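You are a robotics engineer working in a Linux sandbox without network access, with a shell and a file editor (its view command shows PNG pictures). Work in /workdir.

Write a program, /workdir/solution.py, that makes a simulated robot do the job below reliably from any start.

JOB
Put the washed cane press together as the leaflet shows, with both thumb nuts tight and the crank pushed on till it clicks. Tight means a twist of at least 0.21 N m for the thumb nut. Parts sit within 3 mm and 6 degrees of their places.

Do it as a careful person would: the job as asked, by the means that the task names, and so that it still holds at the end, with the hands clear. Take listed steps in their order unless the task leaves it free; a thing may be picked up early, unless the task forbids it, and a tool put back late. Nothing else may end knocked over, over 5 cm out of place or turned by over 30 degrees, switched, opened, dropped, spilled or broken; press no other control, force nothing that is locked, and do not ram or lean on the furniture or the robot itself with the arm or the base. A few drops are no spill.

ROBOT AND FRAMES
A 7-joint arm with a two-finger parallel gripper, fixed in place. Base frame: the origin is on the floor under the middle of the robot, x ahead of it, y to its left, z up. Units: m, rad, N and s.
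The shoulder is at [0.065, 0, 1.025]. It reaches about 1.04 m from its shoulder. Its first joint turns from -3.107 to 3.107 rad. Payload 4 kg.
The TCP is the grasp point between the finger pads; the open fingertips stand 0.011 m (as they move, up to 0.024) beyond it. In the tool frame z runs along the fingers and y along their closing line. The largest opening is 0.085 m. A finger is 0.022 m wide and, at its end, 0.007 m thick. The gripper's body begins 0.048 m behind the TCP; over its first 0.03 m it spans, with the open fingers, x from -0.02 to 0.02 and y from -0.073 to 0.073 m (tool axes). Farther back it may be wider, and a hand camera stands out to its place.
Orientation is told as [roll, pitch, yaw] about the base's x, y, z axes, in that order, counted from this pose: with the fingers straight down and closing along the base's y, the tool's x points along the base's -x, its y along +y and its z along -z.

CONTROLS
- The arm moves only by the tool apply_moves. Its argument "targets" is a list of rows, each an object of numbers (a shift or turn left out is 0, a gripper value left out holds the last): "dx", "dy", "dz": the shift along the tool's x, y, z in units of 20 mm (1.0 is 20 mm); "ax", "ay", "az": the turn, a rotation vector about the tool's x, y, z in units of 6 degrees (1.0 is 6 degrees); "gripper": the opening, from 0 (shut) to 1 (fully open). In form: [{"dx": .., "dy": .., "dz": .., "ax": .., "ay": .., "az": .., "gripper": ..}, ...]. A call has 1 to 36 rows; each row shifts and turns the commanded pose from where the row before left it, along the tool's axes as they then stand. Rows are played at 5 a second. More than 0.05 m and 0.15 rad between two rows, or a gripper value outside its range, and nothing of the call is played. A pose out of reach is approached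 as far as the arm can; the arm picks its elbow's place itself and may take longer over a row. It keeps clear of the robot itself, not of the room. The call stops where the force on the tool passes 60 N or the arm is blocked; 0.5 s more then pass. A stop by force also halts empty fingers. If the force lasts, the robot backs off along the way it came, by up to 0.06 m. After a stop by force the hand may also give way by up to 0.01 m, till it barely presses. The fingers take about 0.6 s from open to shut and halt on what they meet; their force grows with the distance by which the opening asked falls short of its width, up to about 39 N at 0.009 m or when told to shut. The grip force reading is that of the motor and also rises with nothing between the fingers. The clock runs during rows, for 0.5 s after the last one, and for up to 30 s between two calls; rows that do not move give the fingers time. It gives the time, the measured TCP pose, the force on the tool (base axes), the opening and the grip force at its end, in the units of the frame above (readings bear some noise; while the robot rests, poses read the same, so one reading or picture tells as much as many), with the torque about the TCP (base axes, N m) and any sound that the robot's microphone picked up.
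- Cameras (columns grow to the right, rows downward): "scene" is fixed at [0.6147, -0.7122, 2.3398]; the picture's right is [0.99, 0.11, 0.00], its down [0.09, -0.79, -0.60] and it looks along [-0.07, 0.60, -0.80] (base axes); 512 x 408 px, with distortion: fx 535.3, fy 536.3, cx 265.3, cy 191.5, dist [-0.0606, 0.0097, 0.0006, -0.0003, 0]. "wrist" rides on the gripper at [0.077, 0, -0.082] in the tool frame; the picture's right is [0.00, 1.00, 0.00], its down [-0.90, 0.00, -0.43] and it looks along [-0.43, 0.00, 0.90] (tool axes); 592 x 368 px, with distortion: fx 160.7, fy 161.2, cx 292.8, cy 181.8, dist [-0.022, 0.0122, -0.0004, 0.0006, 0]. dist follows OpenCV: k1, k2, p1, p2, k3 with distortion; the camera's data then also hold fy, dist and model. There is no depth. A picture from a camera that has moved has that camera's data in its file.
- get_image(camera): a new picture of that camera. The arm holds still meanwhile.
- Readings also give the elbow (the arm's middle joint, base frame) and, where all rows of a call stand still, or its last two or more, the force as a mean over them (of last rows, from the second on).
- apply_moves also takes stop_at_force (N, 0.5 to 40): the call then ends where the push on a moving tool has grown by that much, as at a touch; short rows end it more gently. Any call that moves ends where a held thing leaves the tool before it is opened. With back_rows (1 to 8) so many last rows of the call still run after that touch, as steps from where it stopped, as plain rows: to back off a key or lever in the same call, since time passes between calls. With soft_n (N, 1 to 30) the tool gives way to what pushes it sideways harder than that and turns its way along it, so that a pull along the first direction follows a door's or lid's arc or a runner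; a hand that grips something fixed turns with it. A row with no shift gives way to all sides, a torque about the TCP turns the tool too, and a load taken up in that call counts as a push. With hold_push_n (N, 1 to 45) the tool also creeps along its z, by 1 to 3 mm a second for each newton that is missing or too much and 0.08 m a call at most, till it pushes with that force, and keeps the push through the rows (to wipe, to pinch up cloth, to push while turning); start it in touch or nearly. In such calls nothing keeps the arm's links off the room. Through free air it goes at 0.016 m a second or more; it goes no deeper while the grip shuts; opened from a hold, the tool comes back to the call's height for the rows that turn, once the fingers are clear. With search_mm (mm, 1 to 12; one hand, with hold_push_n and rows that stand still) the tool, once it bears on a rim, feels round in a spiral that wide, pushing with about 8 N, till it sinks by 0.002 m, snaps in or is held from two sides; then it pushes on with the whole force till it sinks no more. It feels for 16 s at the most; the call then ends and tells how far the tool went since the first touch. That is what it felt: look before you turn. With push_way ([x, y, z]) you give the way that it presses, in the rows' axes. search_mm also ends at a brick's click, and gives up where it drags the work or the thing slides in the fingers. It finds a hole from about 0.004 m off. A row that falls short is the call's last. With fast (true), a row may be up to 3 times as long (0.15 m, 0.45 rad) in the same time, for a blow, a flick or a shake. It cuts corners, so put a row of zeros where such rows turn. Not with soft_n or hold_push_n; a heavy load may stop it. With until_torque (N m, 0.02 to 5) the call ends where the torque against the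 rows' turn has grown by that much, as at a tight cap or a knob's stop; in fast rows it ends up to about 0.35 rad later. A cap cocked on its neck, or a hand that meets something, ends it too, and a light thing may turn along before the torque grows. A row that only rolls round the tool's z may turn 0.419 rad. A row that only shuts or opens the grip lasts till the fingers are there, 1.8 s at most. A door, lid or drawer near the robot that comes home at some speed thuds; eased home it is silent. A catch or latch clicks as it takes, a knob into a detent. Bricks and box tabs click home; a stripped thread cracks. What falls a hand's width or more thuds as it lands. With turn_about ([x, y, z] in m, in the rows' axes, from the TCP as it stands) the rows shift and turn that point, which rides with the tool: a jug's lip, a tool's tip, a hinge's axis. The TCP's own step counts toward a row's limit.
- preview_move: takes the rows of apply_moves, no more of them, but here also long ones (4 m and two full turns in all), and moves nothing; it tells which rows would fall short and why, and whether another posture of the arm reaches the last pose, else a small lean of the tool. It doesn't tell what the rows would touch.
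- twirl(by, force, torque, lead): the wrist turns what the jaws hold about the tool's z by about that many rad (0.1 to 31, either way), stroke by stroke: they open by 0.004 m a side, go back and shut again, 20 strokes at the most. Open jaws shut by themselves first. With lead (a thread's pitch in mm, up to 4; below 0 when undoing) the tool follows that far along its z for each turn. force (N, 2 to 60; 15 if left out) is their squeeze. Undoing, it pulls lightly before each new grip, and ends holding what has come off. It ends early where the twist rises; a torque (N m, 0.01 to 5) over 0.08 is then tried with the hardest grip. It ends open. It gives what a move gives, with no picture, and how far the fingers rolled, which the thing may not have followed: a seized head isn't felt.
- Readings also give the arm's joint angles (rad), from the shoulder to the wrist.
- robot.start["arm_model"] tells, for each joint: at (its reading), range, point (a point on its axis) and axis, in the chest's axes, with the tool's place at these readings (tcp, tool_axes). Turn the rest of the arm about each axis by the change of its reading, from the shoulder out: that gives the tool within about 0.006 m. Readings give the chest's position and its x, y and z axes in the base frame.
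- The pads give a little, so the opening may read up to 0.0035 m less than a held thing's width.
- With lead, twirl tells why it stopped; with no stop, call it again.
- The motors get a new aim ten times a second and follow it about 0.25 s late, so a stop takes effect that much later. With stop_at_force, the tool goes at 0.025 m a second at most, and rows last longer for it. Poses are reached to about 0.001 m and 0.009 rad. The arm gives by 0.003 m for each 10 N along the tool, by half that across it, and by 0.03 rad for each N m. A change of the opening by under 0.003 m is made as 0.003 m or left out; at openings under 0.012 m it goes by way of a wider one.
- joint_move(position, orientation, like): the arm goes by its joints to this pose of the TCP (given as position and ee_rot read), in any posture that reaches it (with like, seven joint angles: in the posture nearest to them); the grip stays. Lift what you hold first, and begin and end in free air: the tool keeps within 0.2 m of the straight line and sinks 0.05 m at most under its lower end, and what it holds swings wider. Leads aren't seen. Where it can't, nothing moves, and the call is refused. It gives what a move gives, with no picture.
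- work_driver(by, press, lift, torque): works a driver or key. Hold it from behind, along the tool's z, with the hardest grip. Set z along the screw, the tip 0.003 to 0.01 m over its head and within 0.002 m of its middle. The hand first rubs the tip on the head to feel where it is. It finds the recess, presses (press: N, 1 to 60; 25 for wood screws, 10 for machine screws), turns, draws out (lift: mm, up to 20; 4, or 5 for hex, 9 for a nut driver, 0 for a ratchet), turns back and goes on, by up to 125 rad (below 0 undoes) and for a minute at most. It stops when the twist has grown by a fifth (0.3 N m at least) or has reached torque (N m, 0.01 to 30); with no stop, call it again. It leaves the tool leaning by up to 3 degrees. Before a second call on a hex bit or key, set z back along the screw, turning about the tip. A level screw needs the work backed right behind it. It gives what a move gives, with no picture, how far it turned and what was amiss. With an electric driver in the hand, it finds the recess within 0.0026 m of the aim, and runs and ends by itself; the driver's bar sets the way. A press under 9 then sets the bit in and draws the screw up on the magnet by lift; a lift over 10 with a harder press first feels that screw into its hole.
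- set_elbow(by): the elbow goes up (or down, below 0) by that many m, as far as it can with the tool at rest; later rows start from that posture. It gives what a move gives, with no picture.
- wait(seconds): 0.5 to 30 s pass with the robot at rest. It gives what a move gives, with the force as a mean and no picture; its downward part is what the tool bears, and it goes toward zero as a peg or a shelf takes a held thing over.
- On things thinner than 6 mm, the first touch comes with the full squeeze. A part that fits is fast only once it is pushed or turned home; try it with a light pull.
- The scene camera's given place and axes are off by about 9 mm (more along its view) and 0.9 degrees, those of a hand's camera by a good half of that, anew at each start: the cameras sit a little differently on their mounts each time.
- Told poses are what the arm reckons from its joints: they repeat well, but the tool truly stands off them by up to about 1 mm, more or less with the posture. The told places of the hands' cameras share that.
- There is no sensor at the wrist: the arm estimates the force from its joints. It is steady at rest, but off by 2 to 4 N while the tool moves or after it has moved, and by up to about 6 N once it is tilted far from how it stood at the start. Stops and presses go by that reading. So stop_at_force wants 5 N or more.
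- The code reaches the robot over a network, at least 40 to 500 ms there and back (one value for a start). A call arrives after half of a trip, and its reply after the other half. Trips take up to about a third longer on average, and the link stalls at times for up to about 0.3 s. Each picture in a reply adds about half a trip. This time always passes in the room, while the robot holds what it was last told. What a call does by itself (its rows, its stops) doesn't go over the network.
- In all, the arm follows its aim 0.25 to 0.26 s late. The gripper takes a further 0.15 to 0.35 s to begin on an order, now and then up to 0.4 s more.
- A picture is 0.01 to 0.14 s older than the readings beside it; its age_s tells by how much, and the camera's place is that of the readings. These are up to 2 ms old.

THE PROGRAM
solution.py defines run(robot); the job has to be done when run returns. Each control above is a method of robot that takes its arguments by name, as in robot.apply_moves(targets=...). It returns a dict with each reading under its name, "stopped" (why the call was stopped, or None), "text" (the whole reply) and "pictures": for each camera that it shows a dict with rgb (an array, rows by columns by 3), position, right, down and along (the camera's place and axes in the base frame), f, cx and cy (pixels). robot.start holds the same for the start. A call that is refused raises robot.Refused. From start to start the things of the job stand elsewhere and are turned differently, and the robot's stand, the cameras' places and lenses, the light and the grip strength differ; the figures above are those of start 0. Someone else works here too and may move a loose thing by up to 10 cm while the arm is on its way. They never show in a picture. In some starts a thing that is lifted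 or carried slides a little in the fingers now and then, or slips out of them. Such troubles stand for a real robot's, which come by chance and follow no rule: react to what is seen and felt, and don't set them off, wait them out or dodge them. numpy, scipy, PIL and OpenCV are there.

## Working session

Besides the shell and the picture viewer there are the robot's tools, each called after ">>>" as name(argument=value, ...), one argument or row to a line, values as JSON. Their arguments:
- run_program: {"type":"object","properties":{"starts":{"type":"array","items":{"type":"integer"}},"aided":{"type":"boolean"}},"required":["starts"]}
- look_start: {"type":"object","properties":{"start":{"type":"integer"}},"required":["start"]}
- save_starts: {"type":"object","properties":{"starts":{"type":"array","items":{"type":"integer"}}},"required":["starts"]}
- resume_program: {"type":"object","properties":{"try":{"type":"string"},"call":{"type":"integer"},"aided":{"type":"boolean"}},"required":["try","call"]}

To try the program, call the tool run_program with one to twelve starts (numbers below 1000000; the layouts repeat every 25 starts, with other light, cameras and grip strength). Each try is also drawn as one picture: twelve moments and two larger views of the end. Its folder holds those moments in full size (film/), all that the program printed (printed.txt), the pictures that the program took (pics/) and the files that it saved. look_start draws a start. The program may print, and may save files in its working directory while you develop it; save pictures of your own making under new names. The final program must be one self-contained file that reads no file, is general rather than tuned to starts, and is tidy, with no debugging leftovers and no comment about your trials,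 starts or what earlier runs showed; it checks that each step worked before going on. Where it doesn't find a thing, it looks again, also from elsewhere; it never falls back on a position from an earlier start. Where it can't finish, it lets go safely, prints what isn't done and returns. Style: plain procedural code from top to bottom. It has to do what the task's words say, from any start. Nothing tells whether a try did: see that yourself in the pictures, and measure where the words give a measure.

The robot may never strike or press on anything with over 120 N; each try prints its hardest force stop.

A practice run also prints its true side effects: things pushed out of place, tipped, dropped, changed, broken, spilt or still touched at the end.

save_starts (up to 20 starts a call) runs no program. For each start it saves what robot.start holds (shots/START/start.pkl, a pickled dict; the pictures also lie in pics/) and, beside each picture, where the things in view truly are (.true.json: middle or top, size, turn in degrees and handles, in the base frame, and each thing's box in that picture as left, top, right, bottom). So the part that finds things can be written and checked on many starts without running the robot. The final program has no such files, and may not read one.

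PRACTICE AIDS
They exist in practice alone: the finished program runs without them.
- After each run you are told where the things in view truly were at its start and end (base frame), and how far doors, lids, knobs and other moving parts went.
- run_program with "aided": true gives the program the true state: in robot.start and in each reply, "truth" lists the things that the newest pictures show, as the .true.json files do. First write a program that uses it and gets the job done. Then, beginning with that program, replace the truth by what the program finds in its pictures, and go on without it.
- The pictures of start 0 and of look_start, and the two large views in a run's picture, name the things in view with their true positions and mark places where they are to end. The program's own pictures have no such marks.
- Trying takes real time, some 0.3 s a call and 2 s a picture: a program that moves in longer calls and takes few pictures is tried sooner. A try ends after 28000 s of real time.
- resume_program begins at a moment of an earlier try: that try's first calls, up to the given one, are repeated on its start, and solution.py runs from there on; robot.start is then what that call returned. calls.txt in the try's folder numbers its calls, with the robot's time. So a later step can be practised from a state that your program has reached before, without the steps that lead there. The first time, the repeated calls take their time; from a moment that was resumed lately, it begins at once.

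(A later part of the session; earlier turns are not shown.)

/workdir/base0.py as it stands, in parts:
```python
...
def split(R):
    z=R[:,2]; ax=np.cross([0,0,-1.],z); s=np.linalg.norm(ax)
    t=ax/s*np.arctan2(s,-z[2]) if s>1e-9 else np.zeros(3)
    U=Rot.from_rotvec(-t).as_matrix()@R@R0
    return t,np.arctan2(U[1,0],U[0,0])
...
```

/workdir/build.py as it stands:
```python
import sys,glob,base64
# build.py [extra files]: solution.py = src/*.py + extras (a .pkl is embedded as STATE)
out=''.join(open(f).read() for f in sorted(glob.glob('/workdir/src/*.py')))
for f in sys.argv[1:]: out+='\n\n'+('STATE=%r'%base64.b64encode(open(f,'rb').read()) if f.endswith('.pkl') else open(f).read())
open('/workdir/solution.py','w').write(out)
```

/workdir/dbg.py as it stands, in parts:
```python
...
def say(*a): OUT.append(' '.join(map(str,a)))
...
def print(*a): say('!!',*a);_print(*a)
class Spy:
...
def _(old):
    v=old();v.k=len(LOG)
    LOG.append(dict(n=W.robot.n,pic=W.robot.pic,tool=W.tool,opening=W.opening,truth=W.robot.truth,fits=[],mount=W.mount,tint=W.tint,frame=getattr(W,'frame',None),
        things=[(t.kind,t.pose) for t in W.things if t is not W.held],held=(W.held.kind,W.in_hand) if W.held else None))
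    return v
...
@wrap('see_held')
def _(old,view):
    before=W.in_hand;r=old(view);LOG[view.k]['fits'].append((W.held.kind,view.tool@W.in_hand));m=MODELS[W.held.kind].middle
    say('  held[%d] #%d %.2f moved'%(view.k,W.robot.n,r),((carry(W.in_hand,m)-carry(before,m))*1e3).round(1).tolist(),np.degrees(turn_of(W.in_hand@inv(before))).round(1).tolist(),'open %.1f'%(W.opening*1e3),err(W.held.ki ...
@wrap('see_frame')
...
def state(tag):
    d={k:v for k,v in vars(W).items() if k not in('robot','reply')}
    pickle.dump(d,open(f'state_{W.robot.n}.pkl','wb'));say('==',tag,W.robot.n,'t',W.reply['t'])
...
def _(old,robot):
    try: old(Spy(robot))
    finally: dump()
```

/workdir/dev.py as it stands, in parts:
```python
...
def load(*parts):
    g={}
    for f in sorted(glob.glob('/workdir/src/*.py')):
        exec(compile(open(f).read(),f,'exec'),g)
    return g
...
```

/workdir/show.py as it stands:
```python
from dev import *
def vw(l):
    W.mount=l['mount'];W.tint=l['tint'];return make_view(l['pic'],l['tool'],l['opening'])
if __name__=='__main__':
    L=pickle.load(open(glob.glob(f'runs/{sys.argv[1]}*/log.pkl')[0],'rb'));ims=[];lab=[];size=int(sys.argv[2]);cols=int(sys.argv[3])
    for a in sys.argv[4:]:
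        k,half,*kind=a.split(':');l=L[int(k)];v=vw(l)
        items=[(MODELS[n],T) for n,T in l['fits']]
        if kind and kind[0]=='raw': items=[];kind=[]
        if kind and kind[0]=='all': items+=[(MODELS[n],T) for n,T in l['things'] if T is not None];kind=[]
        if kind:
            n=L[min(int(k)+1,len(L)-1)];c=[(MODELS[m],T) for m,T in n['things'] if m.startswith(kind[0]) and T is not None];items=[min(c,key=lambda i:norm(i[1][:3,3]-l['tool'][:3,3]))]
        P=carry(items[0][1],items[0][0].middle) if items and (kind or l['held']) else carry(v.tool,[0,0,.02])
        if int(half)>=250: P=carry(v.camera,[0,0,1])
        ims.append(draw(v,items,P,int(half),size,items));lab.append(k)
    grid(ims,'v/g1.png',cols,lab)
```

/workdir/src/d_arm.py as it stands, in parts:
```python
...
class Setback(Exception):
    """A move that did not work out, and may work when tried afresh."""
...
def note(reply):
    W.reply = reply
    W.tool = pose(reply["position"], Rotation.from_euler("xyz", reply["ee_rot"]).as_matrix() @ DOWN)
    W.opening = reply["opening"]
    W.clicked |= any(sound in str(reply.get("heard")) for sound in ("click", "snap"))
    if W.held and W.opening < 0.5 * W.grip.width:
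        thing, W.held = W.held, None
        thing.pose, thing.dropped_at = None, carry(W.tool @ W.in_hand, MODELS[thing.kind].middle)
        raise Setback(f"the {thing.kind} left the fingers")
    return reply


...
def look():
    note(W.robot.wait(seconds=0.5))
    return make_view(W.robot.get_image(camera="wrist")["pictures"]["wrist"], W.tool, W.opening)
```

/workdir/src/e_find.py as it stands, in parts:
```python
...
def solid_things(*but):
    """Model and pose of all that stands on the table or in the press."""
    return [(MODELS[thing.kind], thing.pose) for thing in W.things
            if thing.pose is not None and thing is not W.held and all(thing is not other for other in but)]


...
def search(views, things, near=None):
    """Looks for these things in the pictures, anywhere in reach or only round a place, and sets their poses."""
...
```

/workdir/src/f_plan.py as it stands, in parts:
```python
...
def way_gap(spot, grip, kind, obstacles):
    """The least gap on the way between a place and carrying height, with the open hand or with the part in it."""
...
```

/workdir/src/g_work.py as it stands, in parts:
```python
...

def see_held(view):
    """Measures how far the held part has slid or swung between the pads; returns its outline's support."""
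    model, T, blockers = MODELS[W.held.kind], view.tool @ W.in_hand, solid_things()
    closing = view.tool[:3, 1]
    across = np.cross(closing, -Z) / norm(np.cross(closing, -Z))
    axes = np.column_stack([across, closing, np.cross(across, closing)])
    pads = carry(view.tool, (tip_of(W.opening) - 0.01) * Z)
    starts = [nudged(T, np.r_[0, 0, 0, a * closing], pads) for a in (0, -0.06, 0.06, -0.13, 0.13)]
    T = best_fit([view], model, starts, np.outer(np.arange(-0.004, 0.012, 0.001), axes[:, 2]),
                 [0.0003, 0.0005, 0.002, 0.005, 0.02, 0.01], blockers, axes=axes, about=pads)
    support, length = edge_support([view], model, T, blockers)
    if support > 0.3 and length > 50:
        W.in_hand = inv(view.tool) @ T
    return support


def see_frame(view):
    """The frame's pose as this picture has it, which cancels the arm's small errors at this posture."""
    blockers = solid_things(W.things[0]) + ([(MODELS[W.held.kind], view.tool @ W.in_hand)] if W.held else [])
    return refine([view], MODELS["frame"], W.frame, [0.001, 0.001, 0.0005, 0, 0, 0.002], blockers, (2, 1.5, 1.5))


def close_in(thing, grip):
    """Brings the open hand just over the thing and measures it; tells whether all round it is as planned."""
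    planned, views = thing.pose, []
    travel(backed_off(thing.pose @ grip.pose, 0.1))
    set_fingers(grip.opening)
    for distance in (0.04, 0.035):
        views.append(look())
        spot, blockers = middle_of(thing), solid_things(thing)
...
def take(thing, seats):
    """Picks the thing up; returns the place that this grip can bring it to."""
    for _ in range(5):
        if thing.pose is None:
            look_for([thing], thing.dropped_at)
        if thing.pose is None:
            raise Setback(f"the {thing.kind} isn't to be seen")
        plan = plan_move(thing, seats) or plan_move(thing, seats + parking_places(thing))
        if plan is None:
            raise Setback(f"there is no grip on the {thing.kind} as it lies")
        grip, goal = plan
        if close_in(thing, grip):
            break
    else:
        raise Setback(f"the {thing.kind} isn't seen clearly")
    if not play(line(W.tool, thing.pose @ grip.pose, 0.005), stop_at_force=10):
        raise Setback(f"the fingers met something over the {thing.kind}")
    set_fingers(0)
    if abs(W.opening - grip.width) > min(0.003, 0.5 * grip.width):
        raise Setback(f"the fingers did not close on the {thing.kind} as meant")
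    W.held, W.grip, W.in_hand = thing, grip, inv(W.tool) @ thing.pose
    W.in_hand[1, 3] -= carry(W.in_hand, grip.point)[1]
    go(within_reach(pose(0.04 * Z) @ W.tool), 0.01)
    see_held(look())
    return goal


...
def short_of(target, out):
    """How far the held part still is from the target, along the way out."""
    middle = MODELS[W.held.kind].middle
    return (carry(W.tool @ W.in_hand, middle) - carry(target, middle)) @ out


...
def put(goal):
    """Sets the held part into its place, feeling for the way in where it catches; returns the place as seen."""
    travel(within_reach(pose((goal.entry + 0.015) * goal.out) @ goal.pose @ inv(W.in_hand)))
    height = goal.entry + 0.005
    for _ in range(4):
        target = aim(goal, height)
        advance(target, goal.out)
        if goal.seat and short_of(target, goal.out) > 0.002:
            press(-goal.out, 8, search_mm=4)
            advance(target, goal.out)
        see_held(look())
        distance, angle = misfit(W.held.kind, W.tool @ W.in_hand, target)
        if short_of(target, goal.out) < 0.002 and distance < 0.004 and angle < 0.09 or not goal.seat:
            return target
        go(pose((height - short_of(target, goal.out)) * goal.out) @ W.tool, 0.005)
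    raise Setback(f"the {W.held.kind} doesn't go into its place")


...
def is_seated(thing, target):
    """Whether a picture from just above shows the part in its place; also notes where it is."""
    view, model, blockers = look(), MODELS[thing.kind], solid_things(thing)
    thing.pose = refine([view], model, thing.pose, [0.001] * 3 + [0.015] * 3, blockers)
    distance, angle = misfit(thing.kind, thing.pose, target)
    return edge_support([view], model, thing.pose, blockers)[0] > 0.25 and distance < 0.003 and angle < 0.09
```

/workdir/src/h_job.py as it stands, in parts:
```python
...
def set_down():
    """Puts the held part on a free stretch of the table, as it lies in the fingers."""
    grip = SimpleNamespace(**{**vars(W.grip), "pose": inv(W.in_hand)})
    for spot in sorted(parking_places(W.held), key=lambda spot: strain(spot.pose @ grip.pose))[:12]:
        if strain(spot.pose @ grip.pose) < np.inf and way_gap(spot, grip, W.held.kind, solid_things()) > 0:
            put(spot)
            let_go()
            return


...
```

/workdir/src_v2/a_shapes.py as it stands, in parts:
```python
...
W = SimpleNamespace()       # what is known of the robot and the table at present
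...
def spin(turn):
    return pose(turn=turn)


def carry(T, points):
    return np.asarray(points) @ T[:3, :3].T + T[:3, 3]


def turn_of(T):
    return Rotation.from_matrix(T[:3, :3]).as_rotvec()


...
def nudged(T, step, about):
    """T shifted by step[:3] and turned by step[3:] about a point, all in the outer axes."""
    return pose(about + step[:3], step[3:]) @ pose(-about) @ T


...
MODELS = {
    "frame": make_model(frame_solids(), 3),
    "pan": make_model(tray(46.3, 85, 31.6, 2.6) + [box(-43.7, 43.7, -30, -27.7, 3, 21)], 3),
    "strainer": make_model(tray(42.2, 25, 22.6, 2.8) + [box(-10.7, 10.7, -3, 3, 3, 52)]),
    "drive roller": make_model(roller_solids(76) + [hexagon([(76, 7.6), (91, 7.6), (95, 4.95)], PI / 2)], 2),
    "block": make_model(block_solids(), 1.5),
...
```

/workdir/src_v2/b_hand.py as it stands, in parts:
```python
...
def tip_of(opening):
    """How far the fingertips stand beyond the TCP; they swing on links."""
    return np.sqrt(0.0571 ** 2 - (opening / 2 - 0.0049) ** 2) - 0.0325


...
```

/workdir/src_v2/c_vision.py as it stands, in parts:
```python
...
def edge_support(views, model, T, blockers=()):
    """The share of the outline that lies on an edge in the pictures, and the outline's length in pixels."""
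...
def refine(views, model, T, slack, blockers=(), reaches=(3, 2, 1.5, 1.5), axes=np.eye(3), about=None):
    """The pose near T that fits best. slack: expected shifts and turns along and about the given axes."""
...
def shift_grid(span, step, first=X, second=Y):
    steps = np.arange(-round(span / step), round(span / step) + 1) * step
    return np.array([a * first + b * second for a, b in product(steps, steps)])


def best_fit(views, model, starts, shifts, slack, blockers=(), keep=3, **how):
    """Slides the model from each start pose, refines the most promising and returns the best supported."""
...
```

View /workdir/runs/020_start0/film.png

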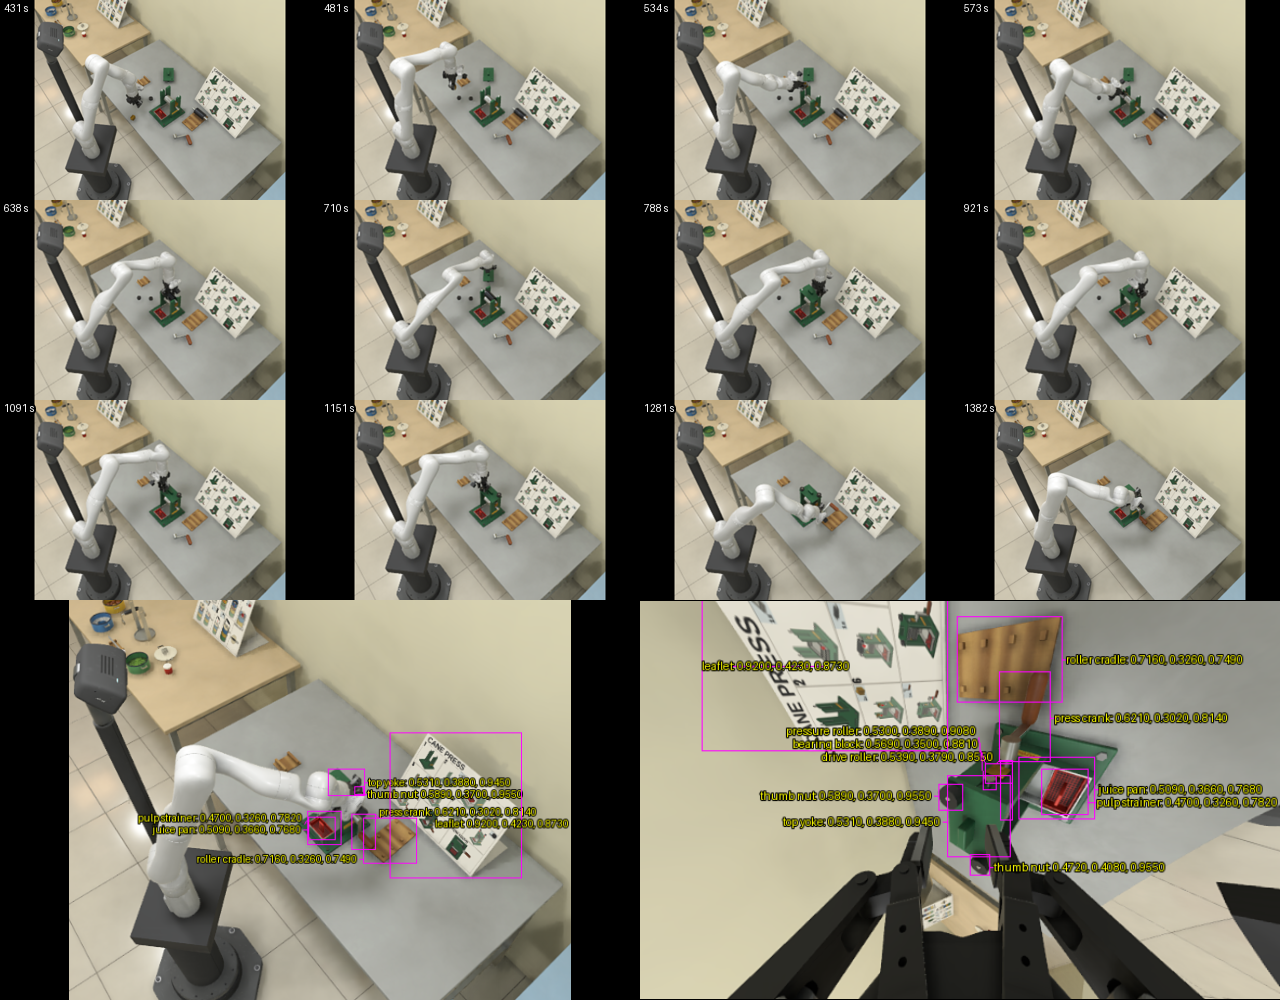

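```bash
cd /workdir; python show.py 020 330 4 10:50 11:50 12:50 13:50 15:50 16:50 18:50 19:50 20:50 57:110 58:110 72:110
```

```text
(no output)
```

View /workdir/v/g1.png

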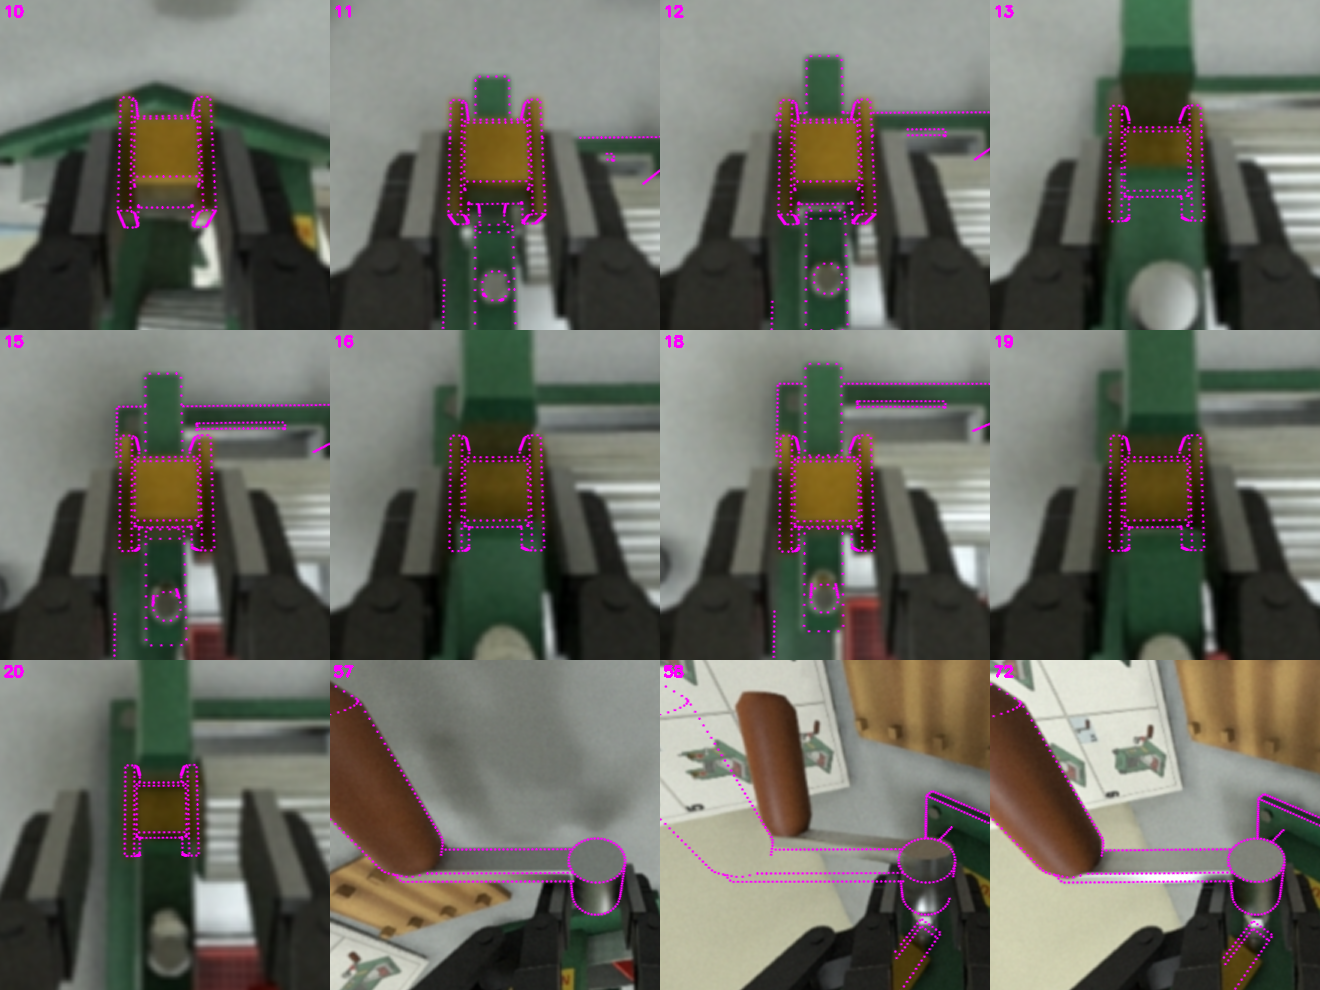

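```bash
cd /workdir; python - <<'E'
def sub(f,a,b,n=1):
    s=open(f).read();assert s.count(a)>=1,(f,a);open(f,'w').write(s.replace(a,b,n))
f='src/g_work.py'
s=open(f).read()
i,j=s.index('def see_held('),s.index('def see_frame(')
s=s[:i]+'''def see_held(view):
    """Measures how the held part sits between the pads, where it may have slid or swung; tells how clearly it shows."""
    kind, blockers = W.held.kind, solid_things()
    model, gripped, closing = MODELS[kind], view.tool @ W.gripped, view.tool[:3, 1]
    across = np.cross(closing, -Z) / norm(np.cross(closing, -Z))
    axes = np.column_stack([across, closing, np.cross(across, closing)])
    pads = carry(view.tool, (tip_of(W.opening) - 0.01) * Z)
    T = refine([view], model, gripped, [0.0003, 0.0005, 0.0015, 0.005, 0.02, 0.01], blockers, axes=axes, about=pads)
    support, length = edge_support([view], model, T, blockers)
    if support < 0.52 and length > 50:
        rolls = np.arange(-12, 13) * 0.07 if kind == "crank" else [0]
        starts = [nudged(gripped @ spin(roll * X), np.r_[0, 0, 0, swing * closing], pads)
                  for swing in np.arange(-12, 13) * 0.06 for roll in rolls]
        shifts = shift_grid(0.009, 0.0015, across, axes[:, 2]) + 0.004 * axes[:, 2]
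        slid = best_fit([view], model, starts, shifts, [0.002, 0.0005, 0.002, 0.05 if kind == "crank" else 0.01, 0.05, 0.02],
                        blockers, keep=5, axes=axes, about=pads)
        better = edge_support([view], model, slid, blockers)[0]
        if better > max(support + 0.1, 0.42):
            T, support, W.gripped = slid, better, inv(view.tool) @ slid
    if support > 0.3 and length > 50:
        W.in_hand = inv(view.tool) @ T
    return support


def present_grip():
    return SimpleNamespace(**{**vars(W.grip), "pose": inv(W.in_hand)})


'''+s[j:]
open(f,'w').write(s)
sub(f,'''    W.in_hand[1, 3] -= carry(W.in_hand, grip.point)[1]
''','''    W.in_hand[1, 3] -= carry(W.in_hand, grip.point)[1]
    W.gripped = W.in_hand
''')
sub(f,'''        see_held(view)
        target =''','''        if see_held(view) < 0.3 and goal.seat:
            raise Setback(f"the {W.held.kind} has turned in the fingers")
        if goal.seat and way_gap(goal, present_grip(), W.held.kind, solid_things()) < -0.002:
            raise Setback(f"the {W.held.kind} has slid too far in the fingers")
        target =''')
sub(f,'''    height = goal.entry + 0.005
''','''    height = goal.entry + 0.005
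    leeway = 0.002 if W.held.kind == "pan" else 0.004      # the ribs that the pan may land on are low
''')
sub(f,"short_of(target, goal.out) > 0.002:","short_of(target, goal.out) > leeway:")
sub(f,"if short_of(target, goal.out) < 0.002 and distance < 0.004 and angle < 0.09 or not goal.seat:","if short_of(target, goal.out) < leeway and distance < 0.006 and angle < 0.12 or not goal.seat:")
sub(f,'''    thing.pose = refine([view], model, thing.pose, [0.001] * 3 + [0.015] * 3, blockers)
''','''    thing.pose = best_fit([view], model, [target, thing.pose], np.zeros((1, 3)), [0.001] * 3 + [0.015] * 3, blockers)
''')
f='src/h_job.py'
sub(f,'''    grip = SimpleNamespace(**{**vars(W.grip), "pose": inv(W.in_hand)})
''','''    grip = present_grip()
''')
f='src/d_arm.py'
sub(f,'''    if W.held and W.opening < 0.5 * W.grip.width:''','''    if W.held and (W.opening < 0.5 * W.grip.width or "left the tool" in str(reply["stopped"])):''')
E
cat > t29.py <<'E'
from dev import *
from show import vw
NAME={'yoke':'top yoke','strainer':'pulp strainer','crank':'press crank','pan':'juice pan','block':'bearing block','nut':'thumb nut'}
for run in sys.argv[1:]:
    L=pickle.load(open(glob.glob(f'runs/{run}*/log.pkl')[0],'rb'));prev=None
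    for k,l in enumerate(L):
        if not l['held']: prev=None;continue
        kind,H=l['held']
        if prev is None: W.gripped=W.in_hand=H
        prev=1
        W.things=[SimpleNamespace(kind=a,pose=b) for a,b in l['things']];W.held=SimpleNamespace(kind=kind);W.opening=l['opening']
        v=vw(l);g=W.gripped;t0=time.time();s=see_held(v)
        c=carry(v.tool@W.in_hand,MODELS[kind].middle);ts=[t for t in l['truth'] if t['name']==NAME.get(kind,kind)]
        t=min(ts,key=lambda t:norm(t['centre']-c))
        print(run,k,kind[:6],'%.2f'%s,'WIDE' if g is not W.gripped else '',((c-t['centre'])*1e3).round(1),np.degrees(turn_of(W.in_hand@inv(g))).round(1),'%.1fs'%(time.time()-t0))
E
python t29.py 020 018 | awk '{printf "%s  |  ", $0; if (NR%2==0) print ""}'
```

```text
020 4 block 0.63  [-0.4 -0.3 -0.6] [ 0.  -0.1 -0.1] 0.0s  |  020 5 block 0.68  [-0.5 -0.4 -1. ] [ 0.  -0.4 -0.1] 0.0s  |  
020 6 block 0.68  [-0.1  0.  -0.1] [ 0.  -0.4 -0.1] 0.0s  |  020 7 block 0.68  [-0.5  0.3 -0.6] [ 0.  -0.5 -0.1] 0.0s  |  
020 10 block 0.67  [ 1.3  0.6 -0.3] [-0. -0.  0.] 0.0s  |  020 11 block 0.68  [ 1.2  0.4 -1.8] [ 0.  -0.1 -0. ] 0.0s  |  
020 12 block 0.66  [ 0.6 -0.6 -1.6] [ 0.  -0.3 -0. ] 0.0s  |  020 13 block 0.50  [ 1.1  0.7 -1.1] [-0. -0.  0.] 0.2s  |  
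020 14 block 0.66  [ 0.1  0.3 -2.2] [ 0.1  0.  -0. ] 0.0s  |  020 15 block 0.66  [ 0.7  0.1 -1.4] [-0.  -0.1  0. ] 0.0s  |  
020 16 block 0.61 WIDE [ 3.6  3.4 -4.9] [-0.  17.3 -0. ] 0.2s  |  020 17 block 0.59  [ 3.1  2.6 -4.7] [ 0.  -0.2  0. ] 0.0s  |  
020 18 block 0.58  [ 3.3  2.1 -5.8] [ 0.  -0.3 -0. ] 0.0s  |  020 19 block 0.54  [ 3.5  2.7 -5.5] [ 0.  0. -0.] 0.0s  |  
020 23 pressu 0.59  [ 0.4 -0.1  0. ] [-0.  -0.1  0.2] 0.0s  |  020 24 pressu 0.56  [ 0.  -0.4  0.5] [-0.   0.2  0.1] 0.0s  |  
020 25 pressu 0.56  [-0.1  0.2  0.1] [-0.   0.1  0.2] 0.0s  |  020 26 pressu 0.51  [-0.2  0.5  0.4] [-0.   0.2  0.2] 0.2s  |  
020 34 yoke 0.78  [-0.1  0.1 -0.7] [ 0.1  0.  -0.1] 0.0s  |  020 35 yoke 0.74  [-0.  -0.6 -1.3] [ 0.1  0.1 -0.1] 0.0s  |  
020 36 yoke 0.68  [ 0.3 -0.5 -0.9] [ 0.1  0.1 -0.2] 0.0s  |  020 37 yoke 0.70  [ 0.5 -0.5 -1.1] [ 0.1 -0.  -0.2] 0.0s  |  
020 41 nut 0.61  [ 0.3 -0.1 -0.2] [-0. -0. -0.] 0.0s  |  020 42 nut 0.62  [-0.3 -0.3  0.3] [ 0.  -0.1 -0. ] 0.0s  |  
020 43 nut 0.58  [-0.3  0.2 -0.1] [ 0.  0. -0.] 0.0s  |  020 44 nut 0.57  [ 0.4 -0.6  0.7] [ 0.  0. -0.] 0.0s  |  
020 48 nut 0.61  [-0.3 -0.3  0.1] [ 0.  -0.1 -0. ] 0.0s  |  020 49 nut 0.56  [-0.4 -0.1 -0.3] [ 0.  -0.1  0. ] 0.0s  |  
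020 50 nut 0.54  [-0.3 -0.   0.2] [ 0.  -0.1 -0. ] 0.0s  |  020 51 nut 0.48  [-0.3 -0.6  0.2] [-0. -0.  0.] 0.2s  |  
020 57 crank 0.55  [-0.7 -0.5  0.8] [-0.1 -0.   0.4] 0.0s  |  020 58 crank 0.68 WIDE [-0.2 -0.6 -0.3] [-16.9 -23.4   2.3] 2.5s  |  
020 59 crank 0.67  [-0.2 -0.6 -0.2] [-0. -0.  0.] 0.0s  |  020 60 crank 0.66  [ 0.5 -1.   0.3] [ 0. -0. -0.] 0.0s  |  
020 61 crank 0.67  [-0.3 -0.6  0.3] [-0.  -0.1  0. ] 0.0s  |  020 62 crank 0.66  [-0.5 -0.4  0.3] [-0.  -0.1  0. ] 0.0s  |  
020 63 crank 0.66  [-0.4 -0.6 -0. ] [-0.  -0.1  0. ] 0.0s  |  020 64 crank 0.64 WIDE [ 0.9 -0.7 -0.2] [ 2.5 12.5 -0.2] 2.6s  |  
020 65 crank 0.53 WIDE [ 0.  -0.8  0.1] [ 0.2  7.7 -0.6] 2.5s  |  020 66 crank 0.51 WIDE [ 1.6 -0.3 -0.3] [14.3  6.2 -2.7] 2.7s  |  
020 71 crank 0.59  [1.2 0.3 0.5] [ 0.  -1.   0.1] 0.0s  |  020 72 crank 0.61  [ 0.5 -0.7 -0.4] [ 0.1 -0.9  0.1] 0.0s  |  
020 73 crank 0.57  [-0.4 -0.5  0.4] [ 0.1 -0.8  0.1] 0.0s  |  018 13 pan 0.60  [-0.3 -0.4 -0.6] [-0.2  0.1  0.1] 0.0s  |  
018 14 pan 0.54  [ 0.5 -0.3 -0.3] [-0.2 -0.1  0.2] 0.0s  |  018 15 pan 0.55  [ 0.6 -0.2 -0.3] [-0.1 -0.1  0.2] 0.0s  |  
018 16 pan 0.58  [ 0.3 -0.2 -0.5] [-0.2 -0.   0.2] 0.0s  |  018 20 strain 0.76  [ 0.2  0.1 -0.1] [ 0.  -0.4  0.2] 0.0s  |  
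018 21 strain 0.80  [0.1 0.1 0.1] [-0.  -0.4  0.3] 0.0s  |  018 22 strain 0.81  [-0.5 -0.4 -0.5] [-0.  -0.5  0.3] 0.0s  |  
018 23 strain 0.75  [-0.2  0.5 -0.2] [-0.   0.   0.3] 0.0s  |  018 27 drive  0.66  [ 0.2 -0.3  0.7] [-0.   0.2 -0.1] 0.0s  |  
018 28 drive  0.62  [-0.3  0.3  0. ] [-0.   0.3 -0.1] 0.0s  |  018 29 drive  0.63  [-0.2 -0.4  0.5] [-0.   0.3 -0.1] 0.0s  |  
018 30 drive  0.62  [-0.4 -0.1  0.9] [-0.  -0.1 -0.1] 0.0s  |  018 34 block 0.71  [ 0.1 -0.3  0.2] [ 0.1  0.3 -0. ] 0.0s  |  
018 35 block 0.65  [-0.5 -0.5 -0.4] [ 0.   0.3 -0. ] 0.0s  |  018 36 block 0.67  [ 0.1 -0.3 -0.1] [ 0.   0.2 -0. ] 0.0s  |  
018 37 block 0.66  [ 0.2 -0.2  0.4] [ 0. -0. -0.] 0.0s  |  018 41 block 0.73  [-0.2 -0.2 -0.1] [ 0. -0.  0.] 0.0s  |  
018 42 block 0.69  [ 0.3  0.  -0.1] [0.  0.2 0. ] 0.0s  |  018 43 block 0.68  [ 0.3 -0.1 -0.1] [0.  0.2 0. ] 0.0s  |  
018 44 block 0.42 WIDE [-11.5 -12.1   9.3] [  0.1 -41.4   0.4] 0.1s  |  018 45 block 0.67 WIDE [-0.6 -1.1 -0.3] [-0.  42.1  0. ] 0.2s  |  
018 46 block 0.67  [-0.9 -0.9 -0.3] [0.  0.1 0. ] 0.0s  |  018 47 block 0.65 WIDE [-12.6 -12.5   9.3] [  0.1 -41.4   0.4] 0.1s  |  
018 48 block 0.66 WIDE [-0.9 -1.2 -1. ] [-0.  41.7 -0.1] 0.2s  |  018 49 block 0.68  [-1.1 -1.1 -0.7] [ 0.  -0.  -0.1] 0.0s  |  
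018 50 block 0.59 WIDE [-12.6 -12.3   8.4] [  0.2 -37.9   0.5] 0.1s  |  018 51 block 0.66 WIDE [-0.9 -1.3 -1. ] [-0.1 38.1 -0.2] 0.2s  |  
018 52 block 0.66  [-0.9 -1.4 -1.6] [-0.  -0.1 -0.1] 0.0s  |  018 53 block 0.51 WIDE [-13.1 -12.7   7.9] [  0.1 -34.5   0.5] 0.1s  |  
018 54 block 0.67 WIDE [-0.9 -2.1 -1.7] [ 0.  35.  -0.4] 0.2s  |  018 55 block 0.67  [-0.6 -1.1 -1.4] [-0.  -0.2 -0. ] 0.0s  |  
018 56 block 0.68  [-0.5 -1.2 -1.9] [-0.  -0.1 -0. ] 0.0s  |  
```

```bash
cd /workdir; python - <<'E'
def sub(f,a,b,n=1):
    s=open(f).read();assert s.count(a)>=1,(f,a);open(f,'w').write(s.replace(a,b,n))
f='src/g_work.py'
sub(f,'def see_held(view):','def see_held(view, in_the_open=True):')
sub(f,'if support < 0.52 and length > 50:','if support < 0.52 and in_the_open:')
sub(f,'''        see_held(look())
        distance, angle''','''        see_held(look(), False)
        distance, angle''')
f='dbg.py'
sub(f,'''def _(old,view):
    before=W.in_hand;r=old(view);''','''def _(old,view,*a):
    before=W.in_hand;g=W.gripped;r=old(view,*a);''')
sub(f,"say('  held[%d] #%d %.2f moved'%(view.k,W.robot.n,r)","say('  held[%d] #%d %.2f %s'%(view.k,W.robot.n,r,'moved' if g is W.gripped else 'WIDE')")
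sub(f,'''    try: old(Spy(robot))
''','''    try:
        old(Spy(robot));state('end')
''')
E
cat > rep.py <<'E'
import sys,glob,re
import numpy as np
# exceptions-only view of the logs of a run
for f in sorted(glob.glob(f'/workdir/runs/{sys.argv[1]}*/log.txt')):
    print('##',f.split('/')[-2]);step='';shown=False
    for l in open(f):
        l=l.rstrip();bad=False
        if l.startswith('=='): step=l;shown=False;bad=l.startswith('== end');l='' if bad else l
        m=re.search(r'err\[(.*?)\]',l)
        if m and np.abs(eval('['+m[1]+']')).max()>2.2: bad=True
        if l.startswith('!!') or 'WIDE' in l or l.startswith('  moved') or l.startswith('  crank') or 'thud' in l or 'crack' in l: bad=True
        if l.startswith('  search'):
            sc=[float(x) for x in re.findall(r', (0\.\d+)\)',l)];bad=step!='' or min(sc[:10])<.45
            l=re.sub(r"[(),']",'',l)
        if l.startswith('  plan') and ('None' in l or 'False' in l): bad=True
        if l.startswith(('  close_in','  seated')) and 'False' in l: bad=True
        if l.startswith('  held') and float(l.split()[2])<.42: bad=True
        if l.startswith('  seated') and float(l.split()[2])<.38: bad=True
        if l.startswith('  #'):
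            if 'twirl' in l: bad=False if ('torque asked' in l or '}  [' in l) else True
            elif "'stop_at_force': 6" in l: bad=False
            elif step.startswith('== crank') and ("'snap'" in l or "'hold_push_n': 1}" in l): bad=False
            else: bad=True
        if bad:
            if not shown and step: print(step);shown=True
            if l: print(l[:200])
E
python rep.py 020 | wc; python build.py dbg.py
```

```text
     34     527    3122
```

>>> run_program(
  starts=[2,3],
  aided=true,
)

```text
start 2: the program ran to its end; ended at 1020 s after 447 calls; force stops 0; side effects: none; picture: runs/021_start2/film.png
truly, at the start (base frame, m): juice pan middle [0.356, 0.513, 0.756], turned 13.0 degrees; pulp strainer middle [0.46, 0.219, 0.766], turned -138.0 degrees; drive roller middle [0.496, -0.116, 0.773], turned 21.0 degrees; bearing block middle [0.343, 0.271, 0.758], turned -13.0 degrees; bearing block middle [0.645, 0.067, 0.758], turned 35.0 degrees; pressure roller middle [0.58, -0.161, 0.773], turned -27.0 degrees; top yoke middle [0.658, 0.339, 0.771], turned -116.0 degrees; thumb nut middle [0.45, 0.312, 0.749], turned 25.0 degrees; thumb nut middle [0.558, 0.209, 0.749], turned -60.0 degrees; press crank middle [0.345, -0.211, 0.753], turned -7.0 degrees
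truly, at the end (base frame, m): juice pan middle [0.521, 0.05, 0.768], turned -90.0 degrees; pulp strainer middle [0.465, 0.051, 0.782], turned -90.0 degrees; drive roller middle [0.55, 0.037, 0.855], turned 180.0 degrees; bearing block middle [0.55, -0.004, 0.881], turned 90.0 degrees; pressure roller middle [0.55, 0.051, 0.908], turned 0.0 degrees; top yoke middle [0.55, 0.051, 0.945], turned -90.0 degrees; thumb nut middle [0.522, 0.105, 0.955], turned -19.0 degrees; thumb nut middle [0.578, -0.005, 0.955], turned -105.0 degrees; press crank middle [0.553, -0.075, 0.814], turned 0.0 degrees; roller cradle middle [0.541, -0.132, 0.749], turned -126.0 degrees; leaflet middle [0.847, -0.244, 0.873], turned -85.0 degrees
The press is put together.

start 3: the program ran to its end; ended at 691 s after 484 calls; force stops 0; side effects: none; picture: runs/021_start3/film.png
truly, at the start (base frame, m): juice pan middle [0.283, 0.298, 0.756], turned 79.0 degrees; pulp strainer middle [0.65, 0.504, 0.766], turned -117.0 degrees; drive roller middle [0.713, 0.156, 0.773], turned 118.0 degrees; bearing block middle [0.537, 0.173, 0.758], turned -15.0 degrees; bearing block middle [0.606, 0.077, 0.758], turned -27.0 degrees; pressure roller middle [0.747, 0.244, 0.773], turned 69.0 degrees; top yoke middle [0.377, 0.461, 0.767], turned 56.0 degrees; thumb nut middle [0.168, 0.515, 0.749], turned -51.0 degrees; thumb nut middle [0.08, 0.553, 0.749], turned 35.0 degrees; press crank middle [0.687, -0.049, 0.753], turned 43.0 degrees; yoke rest middle [0.294, 0.569, 0.752], turned -45.0 degrees
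truly, at the end (base frame, m): juice pan middle [0.509, 0.297, 0.768], turned -45.0 degrees; pulp strainer middle [0.47, 0.258, 0.782], turned -45.0 degrees; drive roller middle [0.54, 0.308, 0.855], turned 45.0 degrees; bearing block middle [0.569, 0.279, 0.881], turned 135.0 degrees; bearing block middle [0.492, 0.357, 0.881], turned -45.0 degrees; pressure roller middle [0.747, 0.244, 0.773], turned -124.0 degrees; top yoke middle [0.377, 0.461, 0.767], turned 56.0 degrees; thumb nut middle [0.168, 0.515, 0.749], turned -51.0 degrees; thumb nut middle [0.08, 0.553, 0.749], turned 35.0 degrees; press crank middle [0.687, -0.049, 0.753], turned 43.0 degrees; yoke rest middle [0.294, 0.569, 0.752], turned -45.0 degrees
Setback: the block doesn't sit in its place
Setback: it found no way there; nothing moved
Setback: it found no way there; nothing moved
Setback: it found no way there; nothing moved
Setback: it found no way there; nothing moved
Setback: it found no way there; nothing moved
Not done: block, pressure roller, yoke, nut, nut, crank
```

```bash
cd /workdir; python rep.py 021; grep -n -A14 "== block" runs/021_start3/log.txt | tail -16 | cut -c1-200
```

```text
## 021_start2
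== nut 294 t 453.9
  search [62 63] True [nut 0.77]
  close_in[60..63] False err[-1.7, 0.4, -1.0] tilt 0
== crank 401 t 955.5
  crank[85] 1.3 [76.2, 0.1, 115.4][-85.7, 0.0, -0.1] err[-0.8, 0.3, 0.9] tilt 90
!! The press is put together.
== end 447 t 1020.0
## 021_start3
== block 186 t 300.1
  search [41 42] True [block 0.54]
  close_in[39..42] False err[0.8, 0.4, 1.6] tilt 0
  held[48] #244 0.39 moved [-0.2, 0.3, -2.4] [0.0, 0.2, 0.1] open 22.9 err[0.7, 0.8, 4.5] tilt 0
  seated[49] False 0.73 [-0.2, -0.5, 3.3][-0.1, 0.1, -0.0] err[-0.2, 0.1, 4.5] tilt 1
!! Setback: the block doesn't sit in its place
  search [51 52] True [block 0.3]
  search [53 54 55 56 57 58 59] False [block 0.3]
!! Setback: it found no way there; nothing moved
  search [66 67 68 69 70 71 72] False [block 0.3]
!! Setback: it found no way there; nothing moved
  search [79 80 81 82 83 84 85] False [block 0.3]
!! Setback: it found no way there; nothing moved
  search [92 93 94 95 96 97 98] False [block 0.3]
!! Setback: it found no way there; nothing moved
  search [105 106 107 108 109 110 111] False [block 0.3]
!! Setback: it found no way there; nothing moved
!! Not done: block, pressure roller, yoke, nut, nut, crank
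== end 484 t 691.3
41-  seated[38] True 0.71 [0.5, 0.4, 0.1][0.2, 0.3, 0.1] err[0.0, 0.1, 1.2] tilt 0
42:== block 186 t 300.1
43-  plan block ([0.0, 0.0, 27.0], [1.0, 0.0, 0.0], 'lean 6/6', True, '[-55.0, 0.0, 123.0][0.0, -0.0, 180.0]')
44-  search [41, 42] True [('block', 0.54)]
45-  close_in[39..42] False err[0.8, 0.4, 1.6] tilt 0
46-  plan block ([0.0, 0.0, 27.0], [1.0, 0.0, 0.0], 'lean 6/6', True, '[-55.0, 0.0, 123.0][0.0, -0.0, 180.0]')
47-  close_in[43..44] True err[0.2, 0.7, 1.8] tilt 0
48-  held[45] #226 0.77 moved [-0.1, -0.1, 0.1] [0.0, -0.2, -0.1] open 22.9 err[0.3, 0.8, 1.0] tilt 0
49-  held[46] #231 0.70 moved [0.4, -0.0, 2.5] [-0.0, 0.0, 0.0] open 22.9 err[-0.4, 0.7, 2.2] tilt 1
50-  held[47] #236 0.70 moved [-0.0, -0.0, -0.0] [-0.0, -0.0, 0.0] open 22.9 err[-0.3, 0.8, 1.9] tilt 1
51-  #242 apply_moves {'stop_at_force': 6} stopped in row 11: the force on the tool changed by as much as was ask [0.7, -0.7, 0.6] {}
52-  held[48] #244 0.39 moved [-0.2, 0.3, -2.4] [0.0, 0.2, 0.1] open 22.9 err[0.7, 0.8, 4.5] tilt 0
53-  put [-0.4, -0.5, 3.3][-0.1, 0.2, -0.3]
54-  seated[49] False 0.73 [-0.2, -0.5, 3.3][-0.1, 0.1, -0.0] err[-0.2, 0.1, 4.5] tilt 1
55-!! Setback: the block doesn't sit in its place
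56-  plan block ([0.0, 0.0, 27.0], [1.0, 0.0, 0.0], 'lean 6/6', True, '[-55.0, 0.0, 123.0][0.0, -0.0, 180.0]')
```

```bash
cd /workdir; python show.py 021_start3 330 4 44:45:block 45:45 46:45 47:45 48:45 49:45 38:45 37:45; grep -n -B3 -A1 "refused\|Refused" runs/021_start3/calls.txt | head -20; sed -n 300,312p runs/021_start3/calls.txt | cut -c1-250
```

```text
300 454.9 s wait
301 455.0 s get_image
302 456.6 s joint_move
303 457.7 s wait
304 457.7 s get_image
305 459.4 s joint_move
306 460.4 s wait
307 460.5 s get_image
308 461.5 s apply_moves
309 464.5 s joint_move
310 467.5 s joint_move
311 468.6 s wait
312 468.6 s get_image
```

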